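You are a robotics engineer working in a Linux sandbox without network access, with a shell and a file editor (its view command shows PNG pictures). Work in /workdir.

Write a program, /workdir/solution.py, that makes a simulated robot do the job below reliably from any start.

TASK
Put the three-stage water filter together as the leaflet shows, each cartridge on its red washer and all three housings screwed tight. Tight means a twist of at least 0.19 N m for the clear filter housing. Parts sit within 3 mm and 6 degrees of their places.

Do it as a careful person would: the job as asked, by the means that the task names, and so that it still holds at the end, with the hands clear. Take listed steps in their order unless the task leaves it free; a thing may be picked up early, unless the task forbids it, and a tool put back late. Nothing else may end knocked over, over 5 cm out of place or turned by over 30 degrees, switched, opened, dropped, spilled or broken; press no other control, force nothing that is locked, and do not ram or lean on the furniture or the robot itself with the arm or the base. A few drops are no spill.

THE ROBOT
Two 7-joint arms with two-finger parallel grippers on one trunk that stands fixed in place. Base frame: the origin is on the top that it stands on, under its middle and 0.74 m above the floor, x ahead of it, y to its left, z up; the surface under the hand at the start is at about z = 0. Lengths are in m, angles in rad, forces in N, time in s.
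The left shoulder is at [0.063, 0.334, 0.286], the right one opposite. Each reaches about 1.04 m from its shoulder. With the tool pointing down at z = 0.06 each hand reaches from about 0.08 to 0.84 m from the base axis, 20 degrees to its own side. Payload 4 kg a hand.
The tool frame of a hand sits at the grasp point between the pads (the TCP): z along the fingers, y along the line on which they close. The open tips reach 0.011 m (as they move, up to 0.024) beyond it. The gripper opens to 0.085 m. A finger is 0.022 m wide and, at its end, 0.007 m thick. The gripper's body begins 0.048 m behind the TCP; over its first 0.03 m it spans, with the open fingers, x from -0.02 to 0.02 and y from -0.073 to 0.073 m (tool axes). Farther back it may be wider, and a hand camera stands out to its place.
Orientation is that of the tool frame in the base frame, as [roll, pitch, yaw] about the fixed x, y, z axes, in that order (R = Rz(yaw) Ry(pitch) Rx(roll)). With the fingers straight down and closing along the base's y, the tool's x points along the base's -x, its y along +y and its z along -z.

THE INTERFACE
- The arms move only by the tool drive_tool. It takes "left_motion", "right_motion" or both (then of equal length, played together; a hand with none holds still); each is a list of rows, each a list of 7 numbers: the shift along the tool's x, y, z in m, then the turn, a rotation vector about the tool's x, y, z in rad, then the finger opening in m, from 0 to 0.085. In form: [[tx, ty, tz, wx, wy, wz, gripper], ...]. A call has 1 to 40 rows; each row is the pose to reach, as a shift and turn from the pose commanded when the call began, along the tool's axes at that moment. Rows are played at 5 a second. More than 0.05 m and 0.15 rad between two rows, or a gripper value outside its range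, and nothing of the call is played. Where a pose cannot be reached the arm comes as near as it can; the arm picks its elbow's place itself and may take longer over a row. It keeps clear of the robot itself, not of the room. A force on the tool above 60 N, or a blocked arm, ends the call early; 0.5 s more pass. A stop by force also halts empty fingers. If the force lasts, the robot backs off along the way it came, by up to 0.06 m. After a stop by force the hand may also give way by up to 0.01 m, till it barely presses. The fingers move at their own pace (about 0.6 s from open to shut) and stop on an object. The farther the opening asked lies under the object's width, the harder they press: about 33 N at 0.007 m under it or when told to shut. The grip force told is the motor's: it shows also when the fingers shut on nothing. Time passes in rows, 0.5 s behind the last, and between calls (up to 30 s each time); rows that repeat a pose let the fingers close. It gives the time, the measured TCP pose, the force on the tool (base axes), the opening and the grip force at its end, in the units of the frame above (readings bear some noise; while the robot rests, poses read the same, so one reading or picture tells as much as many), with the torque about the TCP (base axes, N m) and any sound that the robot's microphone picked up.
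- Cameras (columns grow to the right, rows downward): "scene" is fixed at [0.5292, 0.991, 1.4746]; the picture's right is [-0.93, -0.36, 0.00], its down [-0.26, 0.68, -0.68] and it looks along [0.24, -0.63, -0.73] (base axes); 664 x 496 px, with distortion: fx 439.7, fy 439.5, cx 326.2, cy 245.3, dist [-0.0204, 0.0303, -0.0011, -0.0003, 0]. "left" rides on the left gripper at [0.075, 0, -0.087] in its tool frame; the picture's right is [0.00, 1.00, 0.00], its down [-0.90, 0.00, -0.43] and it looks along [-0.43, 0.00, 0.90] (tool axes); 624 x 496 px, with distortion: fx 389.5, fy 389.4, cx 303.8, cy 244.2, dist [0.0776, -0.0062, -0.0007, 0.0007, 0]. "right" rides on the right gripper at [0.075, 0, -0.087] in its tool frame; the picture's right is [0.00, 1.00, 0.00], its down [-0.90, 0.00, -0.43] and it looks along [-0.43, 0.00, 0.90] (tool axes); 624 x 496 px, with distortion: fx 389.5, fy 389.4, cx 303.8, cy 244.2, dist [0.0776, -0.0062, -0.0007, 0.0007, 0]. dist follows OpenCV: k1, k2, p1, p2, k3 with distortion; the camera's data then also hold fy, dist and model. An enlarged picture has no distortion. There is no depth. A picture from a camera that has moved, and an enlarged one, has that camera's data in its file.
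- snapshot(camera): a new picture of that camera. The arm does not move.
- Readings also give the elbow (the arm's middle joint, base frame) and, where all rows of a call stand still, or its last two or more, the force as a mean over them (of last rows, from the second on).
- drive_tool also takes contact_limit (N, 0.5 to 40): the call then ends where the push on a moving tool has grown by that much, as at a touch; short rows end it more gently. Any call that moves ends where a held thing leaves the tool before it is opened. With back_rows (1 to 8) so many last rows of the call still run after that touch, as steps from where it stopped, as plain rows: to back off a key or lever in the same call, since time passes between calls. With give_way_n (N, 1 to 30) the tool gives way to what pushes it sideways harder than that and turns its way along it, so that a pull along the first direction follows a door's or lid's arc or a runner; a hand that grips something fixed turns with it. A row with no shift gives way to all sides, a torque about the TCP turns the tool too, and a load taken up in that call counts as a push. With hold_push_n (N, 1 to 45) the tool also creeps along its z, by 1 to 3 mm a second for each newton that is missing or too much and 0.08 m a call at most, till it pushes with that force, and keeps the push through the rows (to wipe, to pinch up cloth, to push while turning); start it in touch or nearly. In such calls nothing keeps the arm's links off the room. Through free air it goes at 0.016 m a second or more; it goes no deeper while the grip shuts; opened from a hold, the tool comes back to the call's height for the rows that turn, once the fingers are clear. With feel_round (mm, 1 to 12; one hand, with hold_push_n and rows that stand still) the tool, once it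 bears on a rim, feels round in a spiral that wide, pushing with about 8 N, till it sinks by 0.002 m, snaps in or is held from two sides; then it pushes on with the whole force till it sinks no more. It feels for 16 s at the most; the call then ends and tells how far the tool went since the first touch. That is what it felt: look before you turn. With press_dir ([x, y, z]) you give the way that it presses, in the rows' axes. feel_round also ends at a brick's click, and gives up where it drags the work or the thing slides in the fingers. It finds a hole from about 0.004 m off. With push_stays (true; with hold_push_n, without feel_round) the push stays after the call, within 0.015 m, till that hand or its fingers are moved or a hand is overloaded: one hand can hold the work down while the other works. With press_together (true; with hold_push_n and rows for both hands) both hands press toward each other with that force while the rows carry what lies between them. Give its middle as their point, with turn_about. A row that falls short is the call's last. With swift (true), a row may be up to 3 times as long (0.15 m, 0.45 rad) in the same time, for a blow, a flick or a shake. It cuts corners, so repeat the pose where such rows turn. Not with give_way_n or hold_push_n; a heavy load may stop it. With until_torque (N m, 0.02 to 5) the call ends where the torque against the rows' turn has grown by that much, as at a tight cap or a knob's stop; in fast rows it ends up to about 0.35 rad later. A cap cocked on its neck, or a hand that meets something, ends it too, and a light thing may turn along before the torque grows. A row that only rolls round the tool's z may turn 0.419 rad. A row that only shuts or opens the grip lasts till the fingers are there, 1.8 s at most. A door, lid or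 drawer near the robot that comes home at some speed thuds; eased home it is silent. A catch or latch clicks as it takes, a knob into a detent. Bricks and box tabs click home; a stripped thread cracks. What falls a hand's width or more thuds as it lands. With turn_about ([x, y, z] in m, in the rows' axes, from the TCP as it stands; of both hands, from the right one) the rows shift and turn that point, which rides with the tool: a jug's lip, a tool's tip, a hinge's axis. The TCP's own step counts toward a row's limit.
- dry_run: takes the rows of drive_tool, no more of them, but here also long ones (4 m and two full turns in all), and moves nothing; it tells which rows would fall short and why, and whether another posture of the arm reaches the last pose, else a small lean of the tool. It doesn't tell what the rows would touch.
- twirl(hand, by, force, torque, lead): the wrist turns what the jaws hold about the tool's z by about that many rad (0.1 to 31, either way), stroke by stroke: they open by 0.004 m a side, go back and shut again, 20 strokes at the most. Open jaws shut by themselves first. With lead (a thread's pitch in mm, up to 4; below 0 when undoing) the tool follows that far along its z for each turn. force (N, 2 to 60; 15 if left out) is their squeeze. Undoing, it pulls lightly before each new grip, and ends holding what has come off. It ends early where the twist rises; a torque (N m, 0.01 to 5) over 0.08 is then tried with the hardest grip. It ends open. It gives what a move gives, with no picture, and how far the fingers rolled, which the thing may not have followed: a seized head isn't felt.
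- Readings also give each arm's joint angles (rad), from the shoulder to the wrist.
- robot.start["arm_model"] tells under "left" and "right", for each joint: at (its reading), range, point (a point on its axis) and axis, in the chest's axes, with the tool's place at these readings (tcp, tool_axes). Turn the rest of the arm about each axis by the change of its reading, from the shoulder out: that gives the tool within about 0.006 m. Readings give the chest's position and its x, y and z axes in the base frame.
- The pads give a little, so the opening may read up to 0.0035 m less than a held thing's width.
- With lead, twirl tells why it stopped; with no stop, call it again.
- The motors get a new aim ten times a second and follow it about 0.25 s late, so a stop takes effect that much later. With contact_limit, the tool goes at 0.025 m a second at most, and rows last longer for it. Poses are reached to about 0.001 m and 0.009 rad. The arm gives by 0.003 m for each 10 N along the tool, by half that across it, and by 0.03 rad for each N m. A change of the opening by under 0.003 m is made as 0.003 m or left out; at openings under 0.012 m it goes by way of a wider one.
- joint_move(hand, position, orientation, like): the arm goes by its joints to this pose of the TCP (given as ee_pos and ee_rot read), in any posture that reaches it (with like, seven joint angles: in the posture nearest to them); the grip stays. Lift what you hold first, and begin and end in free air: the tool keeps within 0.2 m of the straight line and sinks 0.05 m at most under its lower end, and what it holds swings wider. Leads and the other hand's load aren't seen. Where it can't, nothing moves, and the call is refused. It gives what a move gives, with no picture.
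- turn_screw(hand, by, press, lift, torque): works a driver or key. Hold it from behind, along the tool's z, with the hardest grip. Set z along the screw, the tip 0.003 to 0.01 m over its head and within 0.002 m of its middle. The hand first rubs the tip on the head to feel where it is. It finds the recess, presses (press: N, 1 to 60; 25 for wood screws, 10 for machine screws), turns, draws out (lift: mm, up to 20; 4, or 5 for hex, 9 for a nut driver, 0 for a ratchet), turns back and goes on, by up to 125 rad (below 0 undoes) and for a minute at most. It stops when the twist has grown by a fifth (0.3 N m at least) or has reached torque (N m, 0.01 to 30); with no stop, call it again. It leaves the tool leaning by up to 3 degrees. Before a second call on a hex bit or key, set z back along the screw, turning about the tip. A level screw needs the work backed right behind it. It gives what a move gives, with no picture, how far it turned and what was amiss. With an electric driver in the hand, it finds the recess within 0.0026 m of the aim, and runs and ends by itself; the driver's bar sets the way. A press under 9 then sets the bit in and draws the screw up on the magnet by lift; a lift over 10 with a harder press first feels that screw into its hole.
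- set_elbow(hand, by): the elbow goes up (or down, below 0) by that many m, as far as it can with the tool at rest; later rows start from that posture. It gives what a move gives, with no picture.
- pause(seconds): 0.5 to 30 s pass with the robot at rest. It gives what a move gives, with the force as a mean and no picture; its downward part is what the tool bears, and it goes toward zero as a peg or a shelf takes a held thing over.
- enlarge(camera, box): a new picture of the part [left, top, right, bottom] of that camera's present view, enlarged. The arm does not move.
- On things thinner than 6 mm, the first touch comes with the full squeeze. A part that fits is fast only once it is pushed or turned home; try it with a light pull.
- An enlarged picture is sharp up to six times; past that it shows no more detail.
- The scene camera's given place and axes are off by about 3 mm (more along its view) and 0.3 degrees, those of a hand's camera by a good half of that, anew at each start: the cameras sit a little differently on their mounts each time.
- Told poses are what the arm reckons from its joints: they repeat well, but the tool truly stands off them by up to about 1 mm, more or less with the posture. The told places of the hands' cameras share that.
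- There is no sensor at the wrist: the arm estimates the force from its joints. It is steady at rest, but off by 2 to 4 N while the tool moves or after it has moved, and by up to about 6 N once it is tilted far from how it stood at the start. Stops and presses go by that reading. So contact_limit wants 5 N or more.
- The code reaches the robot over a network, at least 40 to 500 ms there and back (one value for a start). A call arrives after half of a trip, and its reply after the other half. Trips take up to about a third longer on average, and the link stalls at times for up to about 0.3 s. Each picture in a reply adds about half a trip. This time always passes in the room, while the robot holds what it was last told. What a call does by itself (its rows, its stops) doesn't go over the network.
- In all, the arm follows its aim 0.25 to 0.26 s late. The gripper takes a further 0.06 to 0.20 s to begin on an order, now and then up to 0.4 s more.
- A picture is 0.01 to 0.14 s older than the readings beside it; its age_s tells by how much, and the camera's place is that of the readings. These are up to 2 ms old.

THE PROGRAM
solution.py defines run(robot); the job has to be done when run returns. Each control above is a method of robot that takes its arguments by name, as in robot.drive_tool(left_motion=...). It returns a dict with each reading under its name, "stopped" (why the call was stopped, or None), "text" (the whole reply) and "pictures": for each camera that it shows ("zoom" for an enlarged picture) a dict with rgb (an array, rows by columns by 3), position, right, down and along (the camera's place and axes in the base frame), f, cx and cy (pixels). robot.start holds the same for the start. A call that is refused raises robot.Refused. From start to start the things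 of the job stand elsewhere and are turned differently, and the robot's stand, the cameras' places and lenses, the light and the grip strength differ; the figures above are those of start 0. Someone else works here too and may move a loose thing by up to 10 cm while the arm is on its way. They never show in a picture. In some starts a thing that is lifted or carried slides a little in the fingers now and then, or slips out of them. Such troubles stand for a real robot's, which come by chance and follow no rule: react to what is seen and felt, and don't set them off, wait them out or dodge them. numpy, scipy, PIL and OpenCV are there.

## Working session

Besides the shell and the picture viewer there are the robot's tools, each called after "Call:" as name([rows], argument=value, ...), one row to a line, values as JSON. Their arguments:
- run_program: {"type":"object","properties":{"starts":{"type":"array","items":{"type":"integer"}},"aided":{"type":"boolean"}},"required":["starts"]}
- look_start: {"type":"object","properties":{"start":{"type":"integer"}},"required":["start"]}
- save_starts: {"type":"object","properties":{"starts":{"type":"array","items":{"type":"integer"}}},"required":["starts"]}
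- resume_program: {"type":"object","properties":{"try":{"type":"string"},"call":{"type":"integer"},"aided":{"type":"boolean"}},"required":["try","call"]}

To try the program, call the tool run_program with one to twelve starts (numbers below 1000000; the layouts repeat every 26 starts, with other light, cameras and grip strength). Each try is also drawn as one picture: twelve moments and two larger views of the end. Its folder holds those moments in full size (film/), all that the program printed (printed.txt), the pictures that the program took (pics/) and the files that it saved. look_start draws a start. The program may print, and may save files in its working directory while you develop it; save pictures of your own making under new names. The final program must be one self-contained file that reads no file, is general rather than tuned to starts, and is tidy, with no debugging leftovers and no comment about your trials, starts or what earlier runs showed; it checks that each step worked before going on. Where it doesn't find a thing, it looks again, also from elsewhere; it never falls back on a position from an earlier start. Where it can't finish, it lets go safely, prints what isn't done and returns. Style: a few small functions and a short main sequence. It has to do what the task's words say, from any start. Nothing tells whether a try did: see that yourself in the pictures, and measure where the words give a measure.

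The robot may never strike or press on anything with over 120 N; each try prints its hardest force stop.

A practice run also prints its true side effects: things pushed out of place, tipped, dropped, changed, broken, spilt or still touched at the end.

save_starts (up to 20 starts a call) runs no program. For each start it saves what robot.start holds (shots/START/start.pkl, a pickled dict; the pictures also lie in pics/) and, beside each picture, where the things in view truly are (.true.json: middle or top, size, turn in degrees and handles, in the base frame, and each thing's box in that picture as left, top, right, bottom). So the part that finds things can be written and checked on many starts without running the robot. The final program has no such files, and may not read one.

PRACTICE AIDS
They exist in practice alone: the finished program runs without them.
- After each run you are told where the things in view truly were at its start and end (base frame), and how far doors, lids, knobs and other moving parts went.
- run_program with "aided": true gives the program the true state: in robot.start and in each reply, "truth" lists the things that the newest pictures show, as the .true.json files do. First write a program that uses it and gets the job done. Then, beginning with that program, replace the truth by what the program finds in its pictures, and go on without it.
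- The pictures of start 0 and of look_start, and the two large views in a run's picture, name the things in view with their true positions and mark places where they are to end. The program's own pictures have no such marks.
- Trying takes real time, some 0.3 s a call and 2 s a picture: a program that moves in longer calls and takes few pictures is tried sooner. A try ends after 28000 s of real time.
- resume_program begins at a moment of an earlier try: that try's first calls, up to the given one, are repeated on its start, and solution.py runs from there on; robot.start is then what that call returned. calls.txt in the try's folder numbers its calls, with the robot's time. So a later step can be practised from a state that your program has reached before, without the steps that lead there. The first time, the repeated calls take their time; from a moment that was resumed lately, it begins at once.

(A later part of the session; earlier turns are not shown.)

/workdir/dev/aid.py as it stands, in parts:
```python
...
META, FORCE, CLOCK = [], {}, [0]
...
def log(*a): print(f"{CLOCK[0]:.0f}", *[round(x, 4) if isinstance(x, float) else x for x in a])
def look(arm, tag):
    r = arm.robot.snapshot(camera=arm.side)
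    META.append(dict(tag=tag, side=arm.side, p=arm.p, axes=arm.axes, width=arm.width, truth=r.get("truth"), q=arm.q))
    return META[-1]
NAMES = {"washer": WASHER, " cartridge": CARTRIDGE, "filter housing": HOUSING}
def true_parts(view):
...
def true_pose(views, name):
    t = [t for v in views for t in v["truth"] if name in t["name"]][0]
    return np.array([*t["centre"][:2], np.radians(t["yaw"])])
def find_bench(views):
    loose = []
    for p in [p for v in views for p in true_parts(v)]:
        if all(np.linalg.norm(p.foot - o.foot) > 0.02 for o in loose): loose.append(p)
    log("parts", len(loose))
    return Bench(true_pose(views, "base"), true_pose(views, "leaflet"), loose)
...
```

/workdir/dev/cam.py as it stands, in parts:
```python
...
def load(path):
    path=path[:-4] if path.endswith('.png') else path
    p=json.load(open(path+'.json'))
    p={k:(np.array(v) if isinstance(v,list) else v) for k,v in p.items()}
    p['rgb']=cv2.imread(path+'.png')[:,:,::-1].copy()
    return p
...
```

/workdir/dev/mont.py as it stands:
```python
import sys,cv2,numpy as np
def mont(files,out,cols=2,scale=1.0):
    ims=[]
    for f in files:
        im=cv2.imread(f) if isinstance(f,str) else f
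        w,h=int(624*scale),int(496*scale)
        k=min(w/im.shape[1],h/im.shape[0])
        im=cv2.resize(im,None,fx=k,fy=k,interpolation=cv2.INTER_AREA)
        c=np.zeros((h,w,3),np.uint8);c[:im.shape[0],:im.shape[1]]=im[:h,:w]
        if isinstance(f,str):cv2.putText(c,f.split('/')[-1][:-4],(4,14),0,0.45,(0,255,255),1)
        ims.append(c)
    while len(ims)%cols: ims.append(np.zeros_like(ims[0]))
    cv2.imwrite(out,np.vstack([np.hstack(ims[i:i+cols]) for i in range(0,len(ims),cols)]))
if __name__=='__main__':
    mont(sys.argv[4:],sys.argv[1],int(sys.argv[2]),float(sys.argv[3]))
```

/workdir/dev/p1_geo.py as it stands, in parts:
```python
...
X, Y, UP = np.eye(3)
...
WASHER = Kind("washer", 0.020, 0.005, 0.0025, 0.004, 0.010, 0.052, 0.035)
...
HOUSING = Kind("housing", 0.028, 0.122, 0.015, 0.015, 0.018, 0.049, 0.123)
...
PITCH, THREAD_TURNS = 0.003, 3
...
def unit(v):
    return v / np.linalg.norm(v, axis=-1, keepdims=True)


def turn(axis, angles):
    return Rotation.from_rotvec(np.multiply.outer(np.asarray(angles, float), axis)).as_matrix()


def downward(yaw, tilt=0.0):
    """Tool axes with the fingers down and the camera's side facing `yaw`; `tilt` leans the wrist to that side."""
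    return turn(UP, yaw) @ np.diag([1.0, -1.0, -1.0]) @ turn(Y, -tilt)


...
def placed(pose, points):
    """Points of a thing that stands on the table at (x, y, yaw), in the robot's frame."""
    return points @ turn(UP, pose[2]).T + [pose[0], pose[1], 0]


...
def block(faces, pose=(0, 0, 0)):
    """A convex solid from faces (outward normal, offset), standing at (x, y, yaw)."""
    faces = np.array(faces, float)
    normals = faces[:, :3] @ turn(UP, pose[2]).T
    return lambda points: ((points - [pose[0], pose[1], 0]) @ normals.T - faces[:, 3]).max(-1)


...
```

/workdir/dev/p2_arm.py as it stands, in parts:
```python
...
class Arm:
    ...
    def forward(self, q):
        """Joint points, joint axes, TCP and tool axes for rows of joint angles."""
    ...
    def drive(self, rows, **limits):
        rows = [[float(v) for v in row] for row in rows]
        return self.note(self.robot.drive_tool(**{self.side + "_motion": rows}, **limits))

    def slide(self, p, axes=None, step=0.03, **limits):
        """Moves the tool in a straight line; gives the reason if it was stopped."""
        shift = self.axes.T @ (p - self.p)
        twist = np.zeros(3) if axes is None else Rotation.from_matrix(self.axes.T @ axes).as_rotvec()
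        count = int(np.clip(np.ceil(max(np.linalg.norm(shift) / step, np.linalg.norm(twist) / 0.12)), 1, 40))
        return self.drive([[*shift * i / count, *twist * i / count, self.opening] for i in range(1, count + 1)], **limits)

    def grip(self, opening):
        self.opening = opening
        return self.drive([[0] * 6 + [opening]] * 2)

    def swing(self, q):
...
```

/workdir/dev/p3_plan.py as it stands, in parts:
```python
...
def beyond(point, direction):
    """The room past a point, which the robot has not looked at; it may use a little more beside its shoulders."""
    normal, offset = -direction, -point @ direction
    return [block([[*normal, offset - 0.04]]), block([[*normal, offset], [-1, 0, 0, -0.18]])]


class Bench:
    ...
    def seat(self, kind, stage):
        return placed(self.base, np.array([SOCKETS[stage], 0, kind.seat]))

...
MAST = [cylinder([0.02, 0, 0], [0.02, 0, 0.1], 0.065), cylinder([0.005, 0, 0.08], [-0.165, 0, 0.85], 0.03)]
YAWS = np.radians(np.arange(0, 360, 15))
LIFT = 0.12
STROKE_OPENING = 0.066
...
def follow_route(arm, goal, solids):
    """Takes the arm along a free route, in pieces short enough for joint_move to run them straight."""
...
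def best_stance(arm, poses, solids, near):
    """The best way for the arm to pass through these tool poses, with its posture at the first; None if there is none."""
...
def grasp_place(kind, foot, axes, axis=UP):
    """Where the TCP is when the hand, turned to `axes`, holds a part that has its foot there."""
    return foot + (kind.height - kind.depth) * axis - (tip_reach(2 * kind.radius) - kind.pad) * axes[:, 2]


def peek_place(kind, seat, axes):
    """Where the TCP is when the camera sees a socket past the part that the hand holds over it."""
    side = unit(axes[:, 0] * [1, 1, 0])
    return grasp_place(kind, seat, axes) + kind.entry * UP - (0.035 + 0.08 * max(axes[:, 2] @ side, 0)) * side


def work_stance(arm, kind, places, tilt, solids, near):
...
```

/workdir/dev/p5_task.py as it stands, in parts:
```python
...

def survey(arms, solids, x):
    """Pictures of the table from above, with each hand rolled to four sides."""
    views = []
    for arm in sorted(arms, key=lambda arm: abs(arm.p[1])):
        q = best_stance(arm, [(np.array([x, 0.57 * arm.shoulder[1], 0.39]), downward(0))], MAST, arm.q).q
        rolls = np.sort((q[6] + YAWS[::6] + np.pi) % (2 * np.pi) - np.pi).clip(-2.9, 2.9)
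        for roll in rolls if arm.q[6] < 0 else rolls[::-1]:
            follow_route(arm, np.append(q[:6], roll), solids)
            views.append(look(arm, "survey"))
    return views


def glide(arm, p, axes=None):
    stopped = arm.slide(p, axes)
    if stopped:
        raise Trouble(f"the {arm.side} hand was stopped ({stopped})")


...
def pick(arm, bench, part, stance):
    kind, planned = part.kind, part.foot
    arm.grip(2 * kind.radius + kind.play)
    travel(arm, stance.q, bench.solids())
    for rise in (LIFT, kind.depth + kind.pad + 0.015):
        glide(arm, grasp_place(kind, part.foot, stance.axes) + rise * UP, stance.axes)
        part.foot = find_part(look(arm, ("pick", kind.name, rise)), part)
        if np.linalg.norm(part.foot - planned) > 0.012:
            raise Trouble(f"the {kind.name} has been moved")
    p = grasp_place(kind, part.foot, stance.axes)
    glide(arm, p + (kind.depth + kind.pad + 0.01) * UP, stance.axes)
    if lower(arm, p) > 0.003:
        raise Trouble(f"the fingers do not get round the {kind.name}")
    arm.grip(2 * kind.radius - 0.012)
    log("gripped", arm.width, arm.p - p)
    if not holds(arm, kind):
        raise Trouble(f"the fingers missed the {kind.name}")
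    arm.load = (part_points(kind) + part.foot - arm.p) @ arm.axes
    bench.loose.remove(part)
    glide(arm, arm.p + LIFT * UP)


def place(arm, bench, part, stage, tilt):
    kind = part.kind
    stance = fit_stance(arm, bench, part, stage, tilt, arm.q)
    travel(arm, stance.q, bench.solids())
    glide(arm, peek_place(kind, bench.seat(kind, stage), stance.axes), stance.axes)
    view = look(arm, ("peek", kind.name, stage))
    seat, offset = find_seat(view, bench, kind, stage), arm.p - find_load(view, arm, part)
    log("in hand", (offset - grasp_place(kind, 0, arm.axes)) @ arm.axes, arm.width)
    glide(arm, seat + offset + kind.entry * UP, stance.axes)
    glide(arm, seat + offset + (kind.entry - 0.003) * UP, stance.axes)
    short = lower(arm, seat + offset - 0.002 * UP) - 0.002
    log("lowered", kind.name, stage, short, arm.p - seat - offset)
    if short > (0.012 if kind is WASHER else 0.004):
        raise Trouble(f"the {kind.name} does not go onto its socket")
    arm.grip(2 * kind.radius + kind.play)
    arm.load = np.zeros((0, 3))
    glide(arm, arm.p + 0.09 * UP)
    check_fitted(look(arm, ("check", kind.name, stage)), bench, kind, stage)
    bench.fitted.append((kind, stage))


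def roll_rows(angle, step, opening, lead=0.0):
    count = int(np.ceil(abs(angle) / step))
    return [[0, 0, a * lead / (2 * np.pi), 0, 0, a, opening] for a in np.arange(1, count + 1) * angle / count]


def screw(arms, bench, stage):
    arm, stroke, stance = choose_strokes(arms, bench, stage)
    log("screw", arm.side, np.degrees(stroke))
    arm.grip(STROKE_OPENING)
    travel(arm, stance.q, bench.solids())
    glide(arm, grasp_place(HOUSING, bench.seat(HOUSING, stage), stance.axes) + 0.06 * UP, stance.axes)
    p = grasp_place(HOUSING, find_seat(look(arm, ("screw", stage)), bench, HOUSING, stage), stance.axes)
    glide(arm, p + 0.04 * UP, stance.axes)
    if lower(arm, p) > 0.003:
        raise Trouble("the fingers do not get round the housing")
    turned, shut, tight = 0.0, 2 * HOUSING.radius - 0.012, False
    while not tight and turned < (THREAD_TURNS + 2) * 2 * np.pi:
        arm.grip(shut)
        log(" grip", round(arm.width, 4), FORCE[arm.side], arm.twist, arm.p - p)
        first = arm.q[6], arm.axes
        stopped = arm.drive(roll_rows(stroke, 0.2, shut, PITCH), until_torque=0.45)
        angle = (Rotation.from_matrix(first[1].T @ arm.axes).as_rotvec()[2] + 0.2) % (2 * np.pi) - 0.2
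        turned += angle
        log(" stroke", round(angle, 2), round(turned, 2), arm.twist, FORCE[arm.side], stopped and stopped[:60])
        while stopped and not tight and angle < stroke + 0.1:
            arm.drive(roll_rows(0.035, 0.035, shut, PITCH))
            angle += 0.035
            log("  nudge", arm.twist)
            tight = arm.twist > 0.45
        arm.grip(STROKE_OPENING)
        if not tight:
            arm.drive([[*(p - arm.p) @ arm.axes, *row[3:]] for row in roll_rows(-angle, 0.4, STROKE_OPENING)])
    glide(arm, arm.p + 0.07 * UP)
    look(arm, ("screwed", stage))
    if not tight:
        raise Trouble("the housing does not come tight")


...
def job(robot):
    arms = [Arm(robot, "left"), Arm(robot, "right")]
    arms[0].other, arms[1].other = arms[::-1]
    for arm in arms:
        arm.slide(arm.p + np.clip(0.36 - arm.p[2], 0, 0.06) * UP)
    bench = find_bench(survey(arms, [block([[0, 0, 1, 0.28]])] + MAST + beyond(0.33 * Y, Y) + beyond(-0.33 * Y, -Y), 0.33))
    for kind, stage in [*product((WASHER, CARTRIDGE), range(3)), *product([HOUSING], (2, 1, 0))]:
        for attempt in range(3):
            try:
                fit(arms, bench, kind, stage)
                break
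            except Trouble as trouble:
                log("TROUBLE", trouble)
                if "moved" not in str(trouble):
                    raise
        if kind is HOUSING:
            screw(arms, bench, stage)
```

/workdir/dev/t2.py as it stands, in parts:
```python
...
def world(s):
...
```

```bash
cd /workdir; cut -c1-450 runs/016_start1/printed.txt | grep -v '^ *$' | head -50; python3 dev/mont.py view/m.jpg 4 0.75 $(ls runs/015_start1/pics/*.png | grep -v 000_) $(ls runs/016_start1/pics/*.png | tail -1)
```

```text
69 [ 0.2351 -0.0838  0.0884] [0.8 0.3 1.4]
73 time: 72.9
left_ee_pos: [0.3295, 0.1866, 0.39]
left_ee_rot: [3.138, -0.002, 1.571]
left_force: [0.2, -0.1, 0.9]
left_mean force: [0.15, 0.01, 0.92]
left_wrist_torque: [-0.02, -0.22, -0.18]
left_width: 0.0851
left_grip_force: 0.1
left_joint angles: [0.339, -0.019, -0.145, 1.613, 0.0, 1.546, -2.053]
left_elbow: [0.053, 0.338, 0.7059]
right_ee_pos: [0.2353, -0.0844, 0.0755]
right_ee_rot: [3.127, -0.174, -1.313]
right_fo
73 [ 0.2353 -0.0844  0.0755] [-0.2  1.   2.1]
73 {'name': 'red sealing washer', 'centre': [0.236, -0.088, 0.058], 'size': [0.04, 0.038, 0.005], 'yaw': -157.0, 'tilt': 0, 'foot_top_z': [0.055, 0.061]}
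76 {'name': 'red sealing washer', 'centre': [0.236, -0.088, 0.055], 'size': [0.04, 0.038, 0.005], 'yaw': -157.0, 'tilt': 0, 'foot_top_z': [0.052, 0.057]}
76 DONE
```

View /workdir/view/m.jpg

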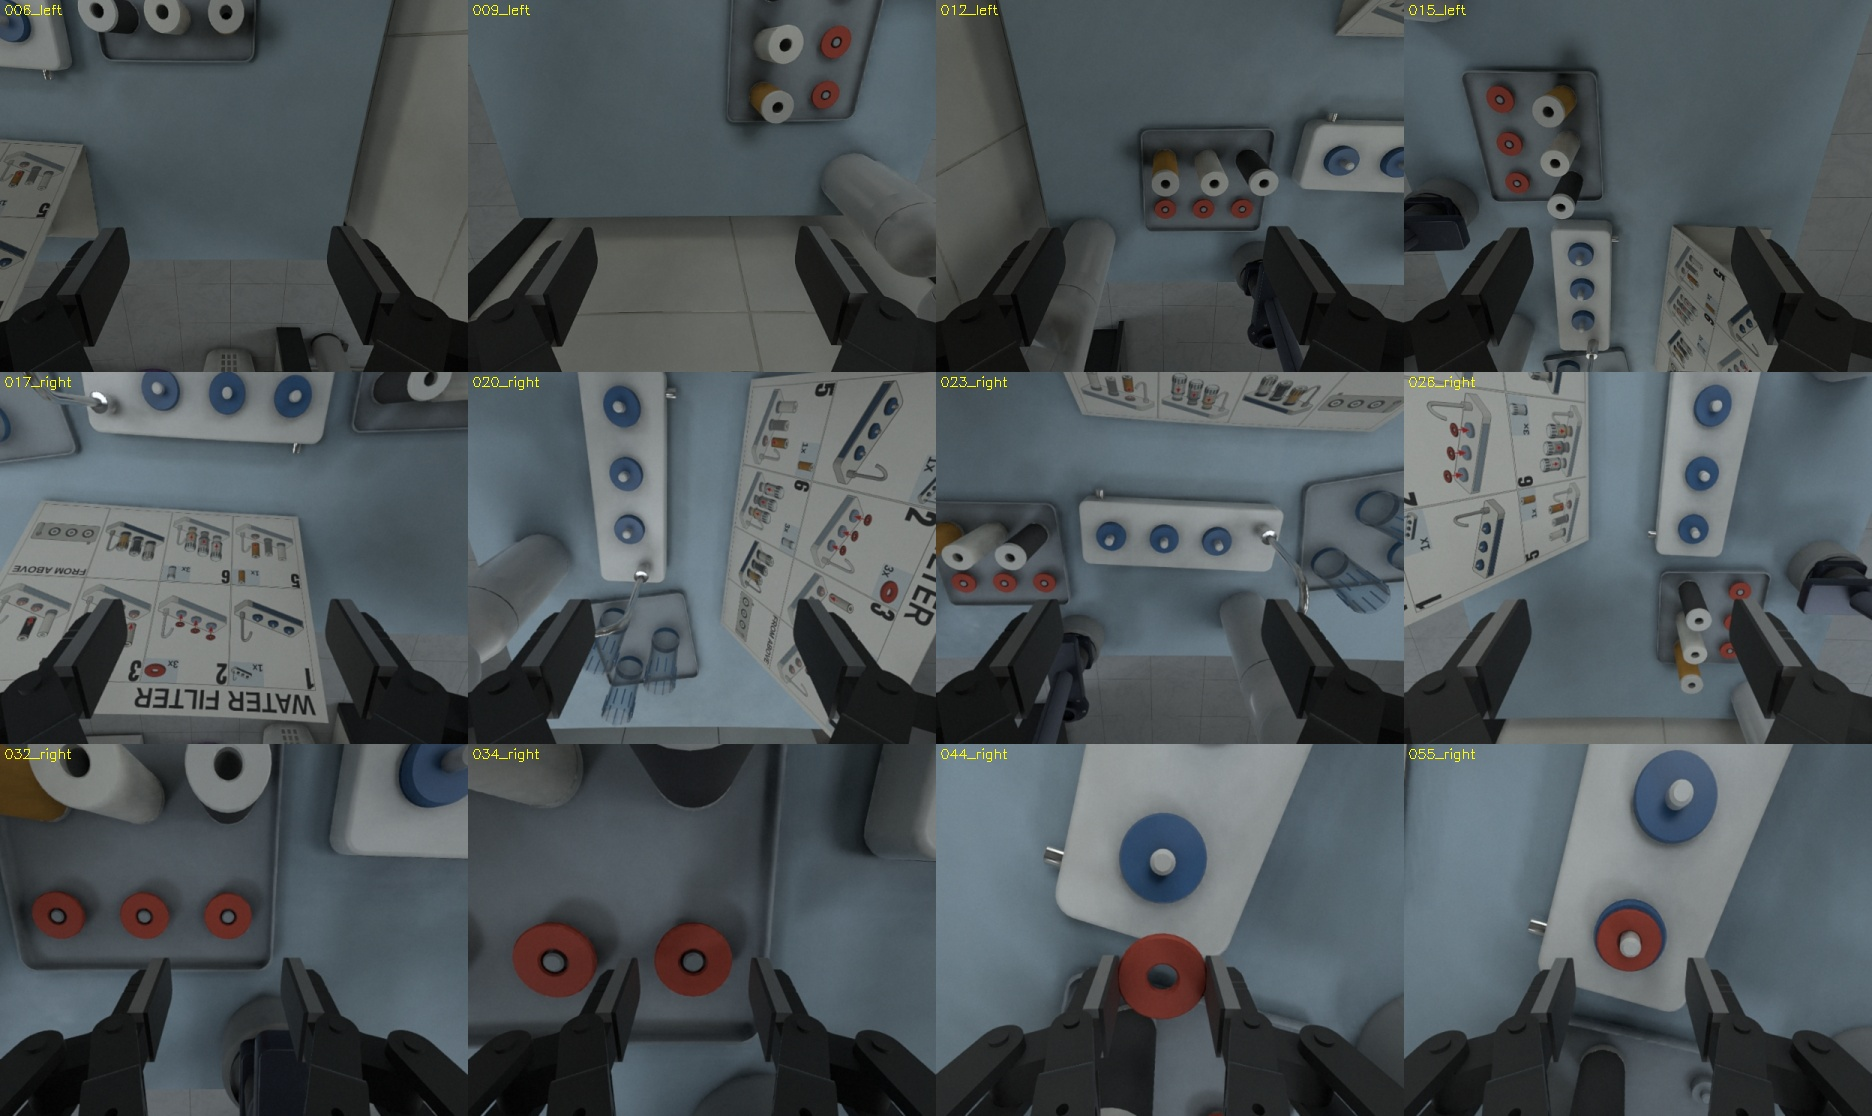

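```bash
cd /workdir/dev; python3 - <<'E'
s=open('p5_task.py').read()
s=s.replace('''    if short > (0.012 if kind is WASHER else 0.004):
''','''    if short > (0.008 if kind is WASHER else 0.003):
        arm.drive([[0] * 6 + [arm.opening]] * 3, hold_push_n=10, feel_round=4, press_dir=(-UP @ arm.axes).tolist())
        short = (arm.p - seat - offset)[2]
        log("felt", arm.p - seat - offset)
    if short > (0.012 if kind is WASHER else 0.004):
''')
s=s.replace('''        for roll in rolls if arm.q[6] < 0 else rolls[::-1]:
            follow_route(arm, np.append(q[:6], roll), solids)
            views.append(look(arm, "survey"))
''','''        rolls = rolls if arm.q[6] < 0 else rolls[::-1]
        follow_route(arm, np.append(q[:6], rolls[0]), solids)
        for roll in rolls:
            if roll != rolls[0]:
                arm.drive(roll_rows(roll - arm.q[6], 0.4, arm.opening))
            views.append(look(arm, "survey"))
        log(arm.q, rolls)
''')
open('p5_task.py','w').write(s)
E
python3 - <<'E'
import sys;sys.path.insert(0,'/workdir/dev')
from t2 import *
a,b=world(1);print([np.sign(x.forward(x.q)[1][0][6]@x.axes[:,2]) for x in a])
E
cat p1_geo.py p2_arm.py p3_plan.py p5_task.py aid.py > ../solution.py
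```

```text
[np.float64(1.0), np.float64(-1.0)]
```

```bash
cd /workdir/dev; sed -i 's/arm.drive(roll_rows(roll - arm.q\[6\], 0.4, arm.opening))/arm.drive(roll_rows((roll - arm.q[6]) * arm.signs[6], 0.4, arm.opening))/' p5_task.py; cat p1_geo.py p2_arm.py p3_plan.py p5_task.py aid.py > ../solution.py
```

```text
(no output)
```

Call:
run_program(starts=[14,19], aided=true)

```text
start 14: the program ran to its end; ended at 445 s after 279 calls; force stops 0; side effects: none; picture: runs/017_start14/film.png
truly, at the start (base frame, m): water filter base middle [0.213, -0.194, 0.106], turned -81.0 degrees; red sealing washer middle [0.132, 0.185, 0.016], turned -90.0 degrees; red sealing washer middle [0.132, 0.115, 0.016], turned -90.0 degrees; red sealing washer middle [0.132, 0.045, 0.016], turned -90.0 degrees; white sediment cartridge middle [0.225, 0.115, 0.054], turned -90.0 degrees; black carbon cartridge middle [0.225, 0.045, 0.054], turned -90.0 degrees; orange resin cartridge middle [0.225, 0.185, 0.054], turned -90.0 degrees; clear filter housing middle [0.135, -0.433, 0.065], turned -90.0 degrees; clear filter housing middle [0.225, -0.495, 0.065], turned -90.0 degrees; clear filter housing middle [0.135, -0.557, 0.065], turned -90.0 degrees; water filter leaflet middle [0.523, -0.172, 0.133], turned -92.0 degrees; housing tray middle [0.18, -0.495, 0.007], turned -90.0 degrees
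truly, at the end (base frame, m): water filter base middle [0.213, -0.194, 0.106], turned -81.0 degrees; red sealing washer middle [0.223, -0.253, 0.055], turned 89.0 degrees; white sediment cartridge middle [0.196, -0.085, 0.107], turned -90.0 degrees; black carbon cartridge middle [0.209, -0.17, 0.107], turned -105.0 degrees; orange resin cartridge middle [0.223, -0.254, 0.107], turned 45.0 degrees; clear filter housing middle [0.222, -0.254, 0.101], turned 16.0 degrees; clear filter housing middle [0.209, -0.17, 0.105], turned 89.0 degrees; clear filter housing middle [0.135, -0.557, 0.065], turned -90.0 degrees; water filter leaflet middle [0.523, -0.172, 0.133], turned -92.0 degrees; cartridge tray middle [0.18, 0.115, 0.01], turned -90.0 degrees; housing tray middle [0.18, -0.495, 0.007], turned -90.0 degrees
truly, parts that move: rack crank turns from 0 (shut) to 1080 (open) degrees: 0 at the start, 0 to 0 on the way, 0 at the end
^^^^^^^^^^^^^^^^^^^^^^^^^^^^^^^
  File "solution.py", line 193, in drive
    return self.note(self.robot.drive_tool(**{self.side + "_motion": rows}, **limits))
                     ~~~~~~~~~~~~~~~~~~~~~^^^^^^^^^^^^^^^^^^^^^^^^^^^^^^^^^^^^^^^^^^^
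           ~~~~~~~~~~~~^^
Refused: row 1 steps farther than a row can; nothing moved

start 19: the program ran to its end; ended at 17 s after 11 calls; force stops 0; side effects: none; picture: runs/017_start19/film.png
truly, at the start (base frame, m): water filter base middle [0.212, 0.218, 0.106], turned -92.0 degrees; red sealing washer middle [0.174, 0.586, 0.016], turned -93.0 degrees; red sealing washer middle [0.171, 0.516, 0.016], turned -93.0 degrees; red sealing washer middle [0.167, 0.446, 0.016], turned -93.0 degrees; white sediment cartridge middle [0.264, 0.512, 0.054], turned -93.0 degrees; black carbon cartridge middle [0.26, 0.442, 0.054], turned -93.0 degrees; orange resin cartridge middle [0.267, 0.582, 0.054], turned -93.0 degrees; clear filter housing middle [0.184, -0.06, 0.065], turned -96.0 degrees; clear filter housing middle [0.267, -0.131, 0.065], turned -96.0 degrees; clear filter housing middle [0.17, -0.184, 0.065], turned -96.0 degrees; rack crank middle [0.3, 0.79, 0.492], turned to 0.0 degrees (shut 0.0, open 1080.0); housing tray middle [0.222, -0.127, 0.007], turned -96.0 degrees; water filter leaflet middle [0.505, 0.32, 0.133], turned -94.0 degrees; cartridge tray middle [0.219, 0.514, 0.01], turned -93.0 degrees
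truly, at the end (base frame, m): water filter base middle [0.212, 0.218, 0.106], turned -92.0 degrees; red sealing washer middle [0.174, 0.586, 0.016], turned -93.0 degrees; red sealing washer middle [0.171, 0.516, 0.016], turned -93.0 degrees; red sealing washer middle [0.167, 0.446, 0.016], turned -93.0 degrees; white sediment cartridge middle [0.264, 0.512, 0.054], turned -93.0 degrees; black carbon cartridge middle [0.26, 0.442, 0.054], turned -93.0 degrees; orange resin cartridge middle [0.267, 0.582, 0.054], turned -93.0 degrees; clear filter housing middle [0.184, -0.06, 0.065], turned -96.0 degrees; clear filter housing middle [0.267, -0.131, 0.065], turned -96.0 degrees; clear filter housing middle [0.17, -0.184, 0.065], turned -96.0 degrees; rack crank middle [0.3, 0.79, 0.492], turned to 0.0 degrees (shut 0.0, open 1080.0); cartridge tray middle [0.219, 0.514, 0.01], turned -93.0 degrees; housing tray middle [0.222, -0.127, 0.007], turned -96.0 degrees
truly, parts that move: rack crank turns from 0 (shut) to 1080 (open) degrees: 0 at the start, 0 to 0 on the way, 0 at the end
 survey
    follow_route(arm, np.append(q[:6], rolls[0]), solids)
    ~~~~~~~~~~~~^^^^^^^^^^^^^^^^^^^^^^^^^^^^^^^^^^^^^^^^^
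  File "solution.py", line 301, in follow_route
    for end in route(arm, goal, solids + [arm.column()] + arm.other.solids(arm.other.q)):
               ~~~~~^^^^^^^^^^^^^^^^^^^^^^^^^^^^^^^^^^^^^^^^^^^^^^^^^^^^^^^^^^^^^^^^^^^^
  File "solution.py", line 295, in route
    raise Trouble(f"no free way for the {arm.side} arm")
<run_path>.Trouble: no free way for the left arm
```

```bash
cd /workdir; cut -c1-170 runs/017_start14/printed.txt | grep -v '^ *$' | head -150
```

```text
14 [ 0.396 -0.021 -0.089  1.614  0.002  1.546 -2.054] [ 2.6579  1.0871 -0.4837 -2.0545]
25 [ 0.579 -0.024  0.091  1.618  0.005  1.55   2.656] [-2.0546 -0.4838  1.087   2.6578]
25 parts 9
25 == washer 0 right -10
44 gripped 0.0396 [ 0.0003  0.0006 -0.0002]
50 load [(1, [0.087, 0.093])]
50 in hand [-0.0009  0.0003 -0.0009] 0.0396
54 lowered washer 0 0.002 [ 0.0002 -0.0005  0.002 ]
56 fitted [0.0002 0.0004 0.    ]
56 == washer 1 right -10
70 gripped 0.0396 [ 0.0004  0.0004 -0.0002]
78 load [(1, [0.087, 0.093])]
78 in hand [-0.0003  0.0002  0.0003] 0.0393
82 lowered washer 1 0.0032 [ 0.0007 -0.0002  0.0032]
84 fitted [-0.0001  0.0003  0.    ]
84 == washer 2 right -20
108 gripped 0.0396 [ 0.0005 -0.0002 -0.0005]
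120 load [(2, [0.087, 0.094])]
120 in hand [-0.0004 -0.0001 -0.0004] 0.0396
124 lowered washer 2 0.0145 [-0.0001 -0.0004  0.0145]
131 felt [-0.0001 -0.0006  0.0041]
134 fitted [0.0006 0.0003 0.    ]
134 == cartridge 0 right 0
146 gripped 0.0399 [ 0.0004 -0.0002  0.0001]
152 load [(1, [0.084, 0.185])]
152 in hand [ 0.0001 -0.0009 -0.0007] 0.0399
156 lowered cartridge 0 -0.0008 [ 0.0006  0.0002 -0.0008]
159 fitted [0.0002 0.0004 0.    ]
159 == cartridge 1 left 0
175 gripped 0.0396 [0.0002 0.     0.0007]
182 load [(0, [0.085, 0.185])]
182 in hand [ 0.0011 -0.0001 -0.0004] 0.0396
186 lowered cartridge 1 0.0003 [-0.0006 -0.0006  0.0003]
189 fitted [-0.0001 -0.0007  0.    ]
189 == cartridge 2 left 20
202 gripped 0.0396 [ 0.0006 -0.0001  0.0001]
213 load [(0, [0.085, 0.185])]
213 in hand [0.0007 0.0002 0.0002] 0.0396
217 lowered cartridge 2 0.0001 [ 0.0002 -0.0005  0.0001]
220 fitted [ 0.0006 -0.0007  0.    ]
220 == housing 2 right 30
234 gripped 0.0553 [ 0.     -0.0003  0.0006]
253 load [(0, [0.171, 0.293])]
253 in hand [ 0.0006  0.     -0.0002] 0.0553
262 lowered housing 2 0.001 [-0.0003 -0.0004  0.001 ]
265 fitted [-0.0004 -0.0007  0.    ]
265 screw left 90.0
281  grip 0.0556 [-1.5  1.5 -2.4] 0.13 [-0.0003 -0.0002 -0.0001]
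284  stroke 1.57 1.57 0.12 [-1.3  2.2 -3.4] None
288  grip 0.0556 [ 0.8  2.1 -3. ] 0.25 [-0.0005  0.0002 -0.0005]
290  stroke 1.58 3.15 0.27 [ 2.   4.8 -2. ] None
294  grip 0.0556 [-1.6  1.1 -2.4] 0.09 [-0.0006  0.0001  0.001 ]
297  stroke 1.58 4.73 0.23 [0.6 0.4 0.5] None
301  grip 0.0556 [-0.7  0.  -2.6] 0.08 [-0.0003  0.0002 -0.    ]
303  stroke 1.57 6.29 0.16 [ 0.3  0.5 -2.1] None
308  grip 0.0556 [-1.3  0.1 -0.4] 0.19 [-0.0003 -0.0001  0.0011]
310  stroke 1.58 7.87 0.17 [-1.   1.6  0.4] None
314  grip 0.0553 [ 1.   0.5 -2.2] 0.17 [-0.0003  0.0001  0.0005]
317  stroke 1.57 9.44 0.26 [ 1.6 -1.4 -0.9] None
321  grip 0.0556 [ 0.  -0.3 -0.6] 0.15 [-0.0005 -0.     -0.0002]
323  stroke 1.57 11.01 0.14 [-0.9  1.  -1.7] None
328  grip 0.0553 [-0.3  1.8 -0.2] 0.11 [ 0.     -0.0002  0.0004]
330  stroke 1.57 12.59 0.23 [-0.2  1.3 -2. ] None
335  grip 0.0559 [-1.  -2.2 -2.7] 0.1 [-0.0004  0.0003 -0.0002]
337  stroke 1.57 14.15 0.13 [ 2.2  0.1 -1.7] None
341  grip 0.0553 [-0.8 -0.7 -1.9] 0.06 [ 0.0005 -0.0004 -0.0004]
344  stroke 1.58 15.73 0.07 [-0.6 -2.6 -3. ] None
348  grip 0.0559 [-0.3  1.3 -1.8] 0.18 [-0.0005  0.0003  0.0001]
350  stroke 1.57 17.3 0.18 [-1.2  2.7 -1.5] None
355  grip 0.0553 [-0.1  0.7 -2.6] 0.1 [-0.0002  0.0001  0.0005]
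358  stroke 1.5 18.81 -0.17 [-0.7  1.8  0.1] stopped in row 8 (left hand): the torque grew by the amount 
358   nudge 0.47
361 == housing 1 right 20
375 gripped 0.0547 [-0.     -0.0002 -0.0005]
383 load [(0, [0.172, 0.294])]
383 in hand [0.0003 0.0002 0.0006] 0.0547
392 lowered housing 1 0.0003 [-0.0001 -0.0002  0.0003]
394 fitted [-0.0001 -0.0007  0.    ]
394 screw left 150.0
413  grip 0.0556 [ 1.4  0.6 -0.9] 0.24 [ 0.     -0.0002  0.0001]
416  stroke 2.61 2.61 0.3 [ 1.2  1.5 -2.4] None
421  grip 0.0547 [2.9 3.2 0.1] 0.17 [0.     0.0004 0.0008]
425  stroke 2.62 5.24 0.02 [ 2.1 -2.  -3.1] None
431  grip 0.0547 [ 3.5  2.7 -0.5] 0.1 [-0.0001  0.0011  0.0002]
434  stroke 2.62 7.86 0.14 [ 3.6 -2.6 -2.1] None
440  grip 0.0556 [ 2.2  1.7 -1.2] 0.06 [-0.0006  0.0022  0.0001]
444  stroke 2.61 10.47 0.2 [ 7.3 -6.7 -1.8] None
445 -angle, 0.4, STROKE_OPENING)])
    ~~~~~~~~~^^^^^^^^^^^^^^^^^^^^^^^^^^^^^^^^^^^^^^^^^^^^^^^^^^^^^^^^^^^^^^^^^^^^^^^^^^^^^^^^^^^^^^^^^
  File "solution.py", line 193, in drive
    return self.note(self.robot.drive_tool(**{self.side + "_motion": rows}, **limits))
                     ~~~~~~~~~~~~~~~~~~~~~^^^^^^^^^^^^^^^^^^^^^^^^^^^^^^^^^^^^^^^^^^^
           ~~~~~~~~~~~~^^
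Refused: row 1 steps farther than a row can; nothing moved
```

```bash
cd /workdir; cat > dev/data.py <<'E'
import pickle,glob,sys,numpy as np
sys.path.insert(0,'/workdir/dev')
import cam
def frames(run):
    m=pickle.load(open(f'/workdir/runs/{run}/meta.pkl','rb'))
    fs=[f for f in sorted(glob.glob(f'/workdir/runs/{run}/pics/*.png'),key=lambda f:int(f.split('/')[-1].split('_')[0])) if not f.split('/')[-1].startswith('000_')]
    assert len(fs)==len(m),(len(fs),len(m))
    for x,f in zip(m,fs): x['file']=f
    return m
E
python3 - <<'E'
import sys;sys.path.insert(0,'dev')
from data import *;from mont import mont
m=frames('017_start14')
sel=[x for x in m if x['tag']!='survey' and ('housing' in x['tag'] or 'screw' in x['tag'][0])]
print([x['tag'] for x in sel])
sel2=[x for x in m if x['tag']!='survey' and 'cartridge' in x['tag']]
mont([x['file'] for x in sel[:6]+sel[7:10]],'view/m.jpg',3,1.0)
mont([x['file'] for x in sel2],'view/m2.jpg',4,0.6)
E
```

```text
[('pick', 'housing', 0.12), ('pick', 'housing', 0.045), ('peek', 'housing', 2), ('check', 'housing', 2), ('screw', 2), ('screwed', 2), ('pick', 'housing', 0.12), ('pick', 'housing', 0.045), ('peek', 'housing', 1), ('check', 'housing', 1), ('screw', 1)]
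```

View /workdir/view/m.jpg

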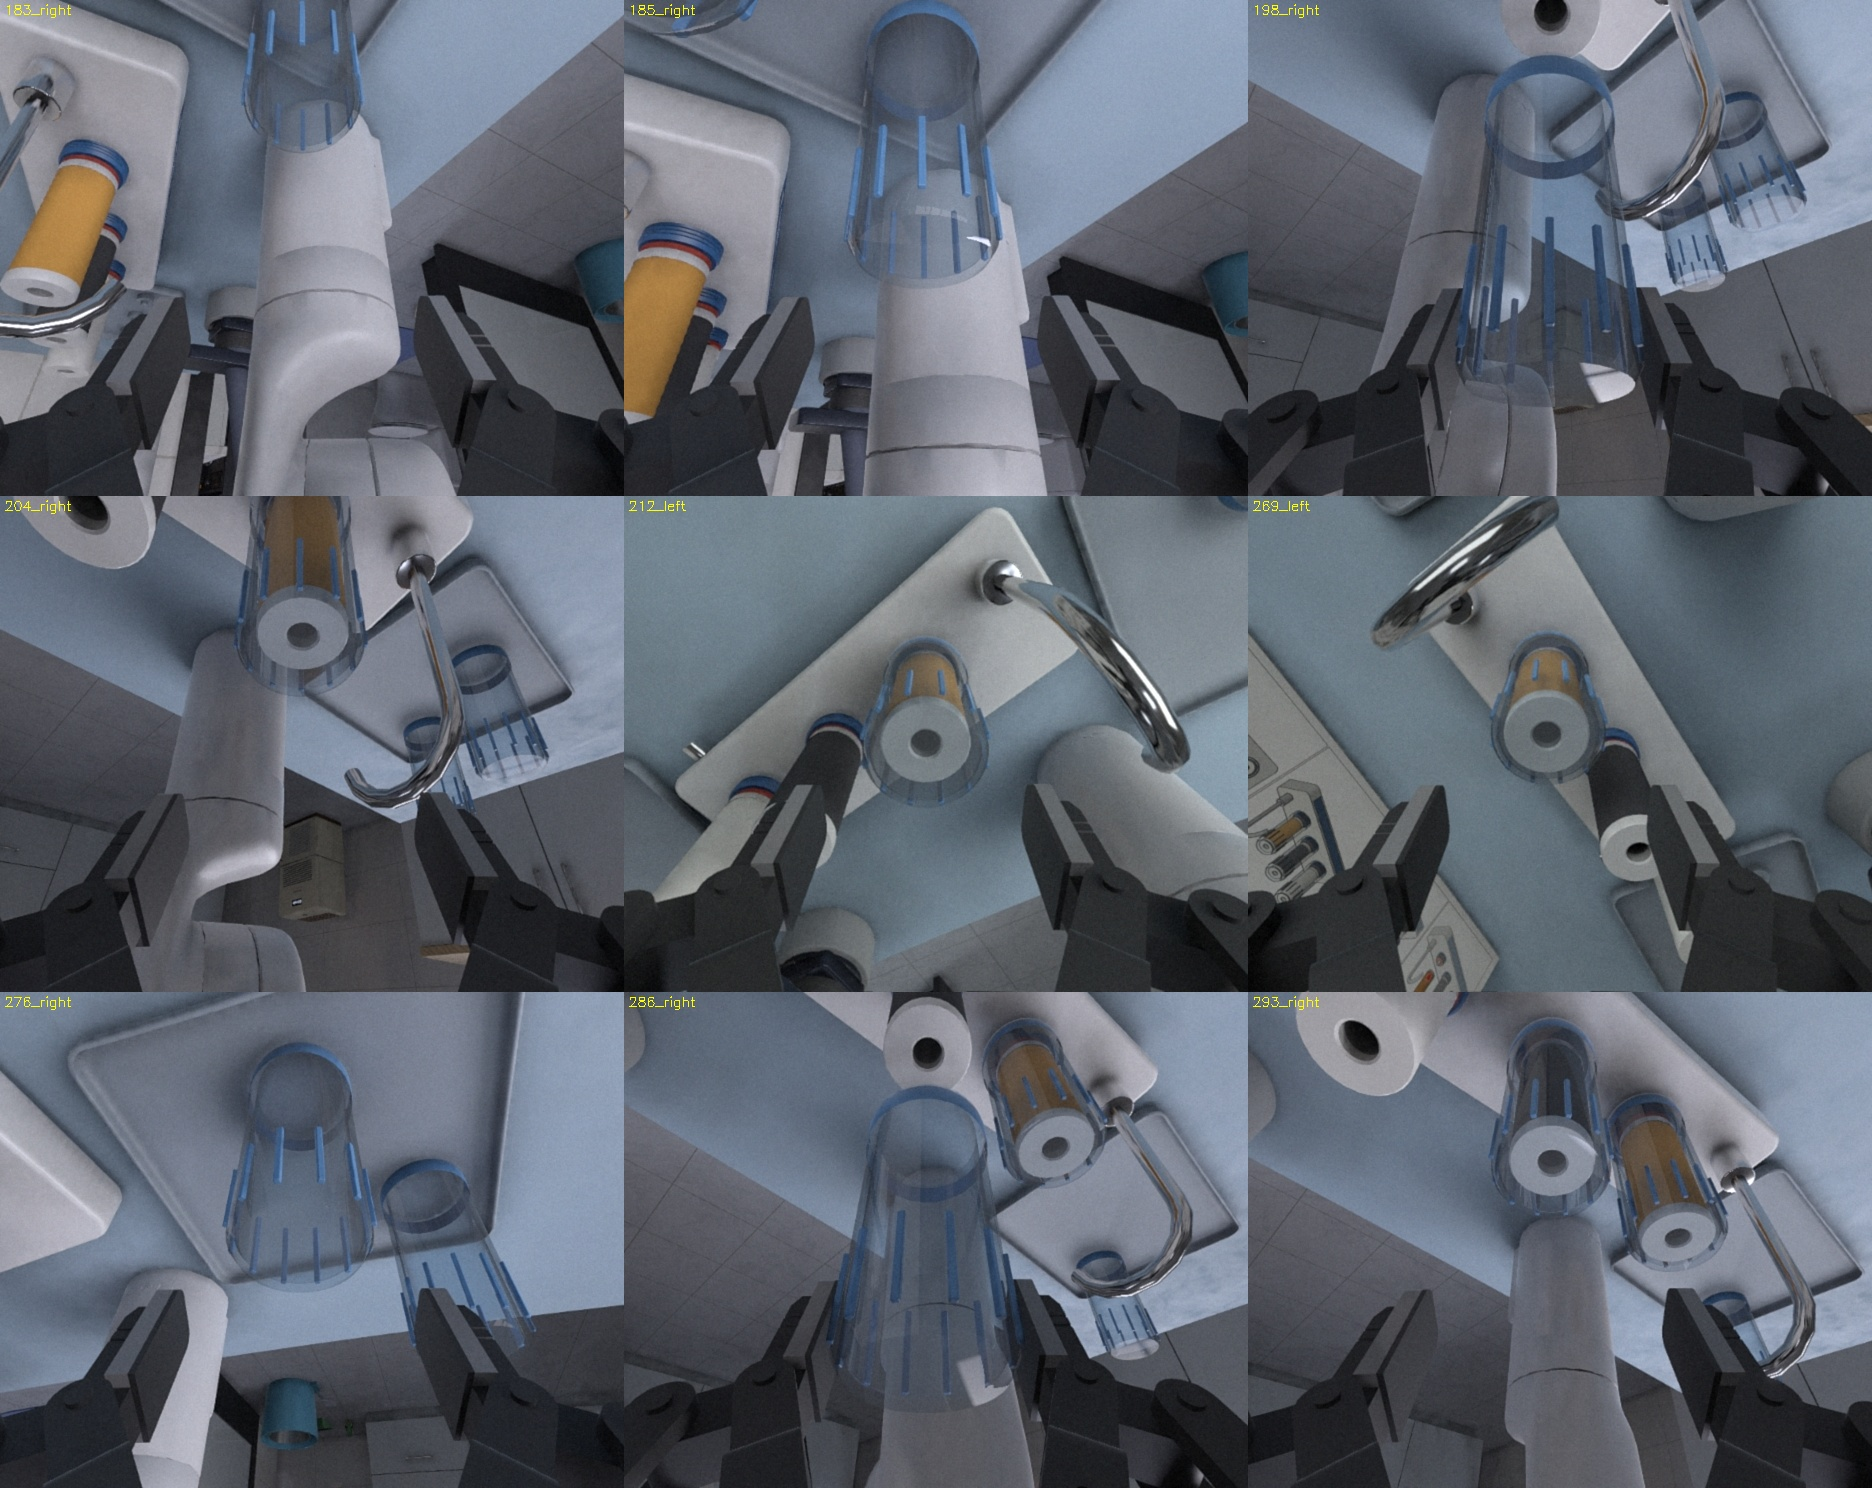

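View /workdir/view/m2.jpg

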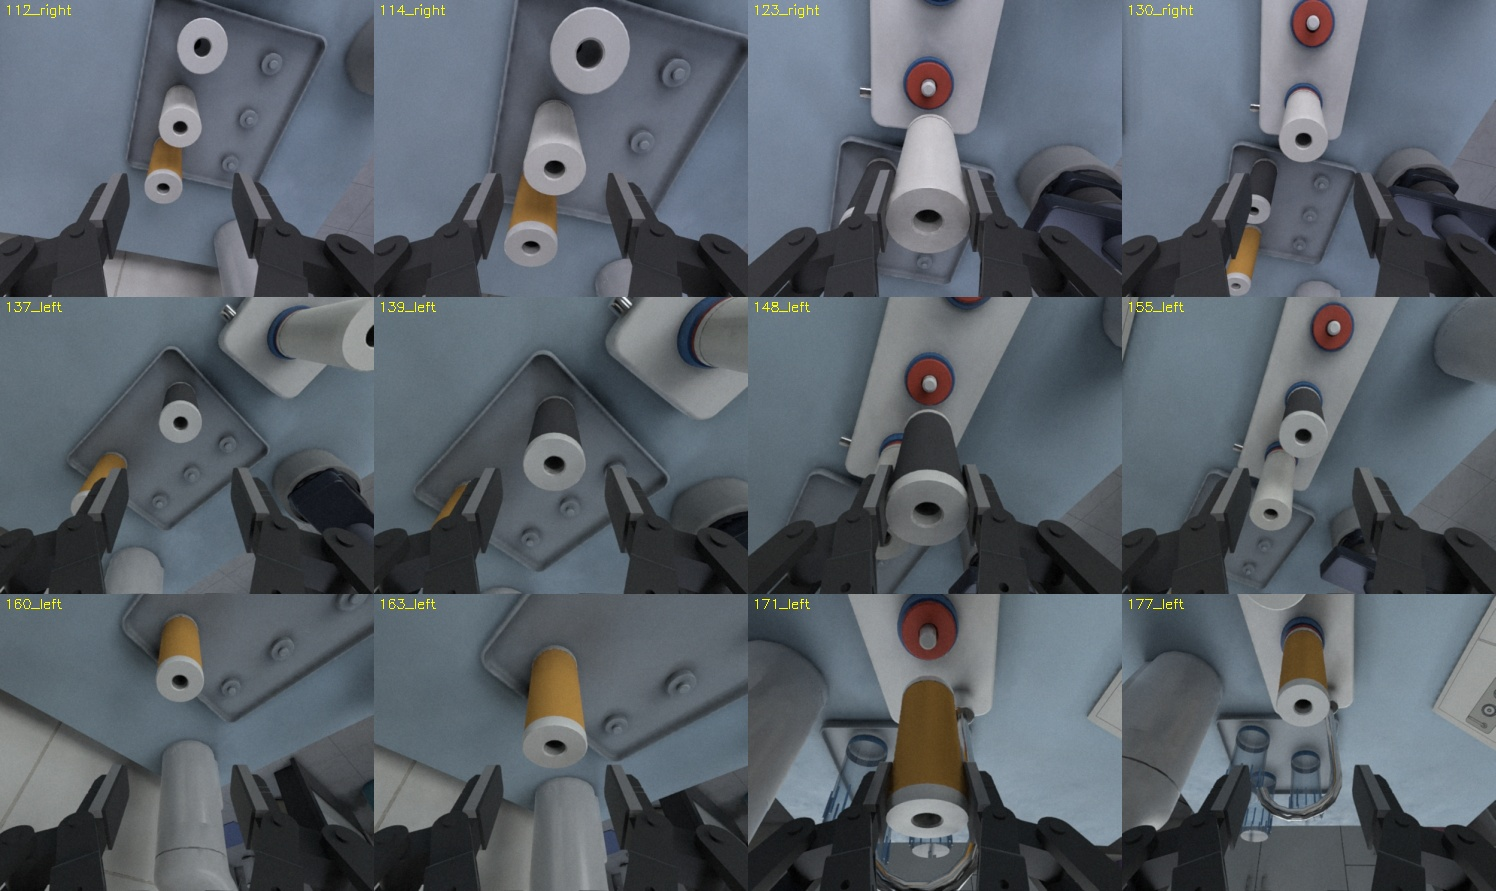

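```bash
cd /workdir/dev
python3 - <<'E'
s=open('p3_plan.py').read()
s=s.replace('''    side = unit(axes[:, 0] * [1, 1, 0])
    return grasp_place(kind, seat, axes) + kind.entry * UP - (0.035 + 0.08 * max(axes[:, 2] @ side, 0)) * side
''','''    side = unit(axes[:, 0] * [1, 1, 0])
    aside = 0 if kind is HOUSING else 0.038 + 0.045 * axes[:, 2] @ side
    return grasp_place(kind, seat, axes) + kind.entry * UP - aside * side
''').replace("when the camera sees a socket past the part that the hand holds over it","when the camera sees a socket past, or through, the part that the hand holds over it")
open('p3_plan.py','w').write(s)
s=open('p2_arm.py').read()
s=s.replace('''        return self.drive([[0] * 6 + [opening]] * 2)
''','''        return self.drive([[0] * 6 + [opening]])

    def roll(self, angle, step=0.4, lead=0.0, **limits):
        """Turns the tool about its own axis, advancing by `lead` a turn."""
        angles = np.linspace(0, angle, 1 + int(np.ceil(abs(angle) / step)))[1:]
        return self.drive([[0, 0, a * lead / (2 * np.pi), 0, 0, a, self.opening] for a in angles], **limits)
''')
open('p2_arm.py','w').write(s)
s=open('p5_task.py').read()
a=s.index("def survey");b=s.index("def glide")
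s=s[:a]+'''def look_round(arm, place, solids):
    """Pictures of the table from high over a place, with the hand rolled to four sides."""
    stance = best_stance(arm, [(np.append(place[:2], 0.39), downward(0))], MAST, arm.q)
    rolls = np.sort((stance.q[6] + YAWS[::6] + np.pi) % (2 * np.pi) - np.pi).clip(-2.9, 2.9)[::1 if arm.q[6] < 0 else -1]
    follow_route(arm, np.append(stance.q[:6], rolls[0]), solids)
    views = [look(arm, "survey")]
    for roll in rolls[1:]:
        arm.roll((roll - arm.q[6]) * arm.signs[6])
        views.append(look(arm, "survey"))
    return views


def survey(arms, solids):
    """Pictures from over the middle of the table, and from over what stands at each end of the base."""
    views = []
    for arm in sorted(arms, key=lambda arm: abs(arm.p[1])):
        views += look_round(arm, [0.33, 0.57 * arm.shoulder[1]], solids)
    base = find_base(views)
    for end in placed(base, np.outer([-0.3, 0.3], X)):
        arm = min(arms, key=lambda arm: np.linalg.norm(arm.p - end))
        if np.linalg.norm((arm.p - end)[:2]) > 0.2:
            views += look_round(arm, [max(end[0], 0.25), end[1]], MAST + [block([[0, 0, 1, 0.28]])])
    return views


'''+s[b:]
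s=s.replace('''    for rise in (LIFT, kind.depth + kind.pad + 0.015):
        glide(arm, grasp_place(kind, part.foot, stance.axes) + rise * UP, stance.axes)
''','''    for rise in (LIFT, kind.depth + kind.pad + 0.015):
        if rise < LIFT:
            glide(arm, grasp_place(kind, part.foot, stance.axes) + rise * UP, stance.axes)
''')
a=s.index("def roll_rows");b=s.index("def screw")
s=s[:a]+s[b:]
s=s.replace("    glide(arm, grasp_place(HOUSING, bench.seat(HOUSING, stage), stance.axes) + 0.06 * UP, stance.axes)\n","")
a=s.index("    turned, shut, tight");b=s.index("    glide(arm, arm.p + 0.07 * UP)")
s=s[:a]+'''    turned, shut, tight = 0.0, 2 * HOUSING.radius - 0.012, False
    while not tight and turned < (THREAD_TURNS + 2) * 2 * np.pi:
        arm.grip(shut)
        first = arm.q[6]
        step = 0.4 if turned + stroke < THREAD_TURNS * 2 * np.pi - 0.5 else 0.15
        stopped = arm.roll(stroke, step, PITCH, until_torque=0.45)
        log(" stroke", round(turned + abs(arm.q[6] - first), 2), arm.twist, FORCE[arm.side], (arm.p - p) * 1000, stopped and stopped[:60])
        twists = []
        while stopped and not tight and len(twists) < 8:
            arm.roll(0.03, lead=PITCH)
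            twists.append(arm.twist)
            tight = arm.twist > 0.55 or sum(twists[-3:]) > 3 * 0.38
        if twists:
            log("  nudges", twists)
        angle = abs(arm.q[6] - first)
        turned += angle
        arm.grip(STROKE_OPENING)
        if not tight:
            arm.roll(-angle, lead=PITCH)
    log("turned", turned)
'''+s[b:]
s=s.replace('''    bench = find_bench(survey(arms, [block([[0, 0, 1, 0.28]])] + MAST + beyond(0.33 * Y, Y) + beyond(-0.33 * Y, -Y), 0.33))
''','''    unseen = [block([[0, 0, 1, 0.28]])] + MAST
    for arm in arms:
        outward = np.sign(arm.shoulder[1]) * Y
        unseen += beyond(max(0.33, arm.p @ outward + 0.1) * outward, outward)
    bench = find_bench(survey(arms, unseen))
''')
s=s.replace('''                if "moved" not in str(trouble):
                    raise
''','''                if "moved" not in str(trouble) and "missed" not in str(trouble):
                    for arm in arms:
                        log(arm.side, arm.width, arm.p, [(t["name"], t["centre"], t["tilt"]) for t in look(arm, ("trouble",))["truth"]])
                    raise
                for arm in arms:
                    if arm.p[2] < 0.25:
                        arm.grip(0.06)
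                        arm.slide(arm.p + 0.1 * UP)
''')
open('p5_task.py','w').write(s)
s=open('aid.py').read()
s=s.replace("def find_bench","def find_base(views): return true_pose(views, 'base')\ndef find_bench")
s=s.replace("    return META[-1]\n","""    if tag[0] in ("screw", "screwed"): log(tag, [(t["centre"], t["yaw"]) for t in r["truth"] if "filter housing" in t["name"] and t["centre"][2] > 0.09])
    return META[-1]
""")
open('aid.py','w').write(s)
E
cat p1_geo.py p2_arm.py p3_plan.py p5_task.py aid.py > ../solution.py
```

```text
(no output)
```

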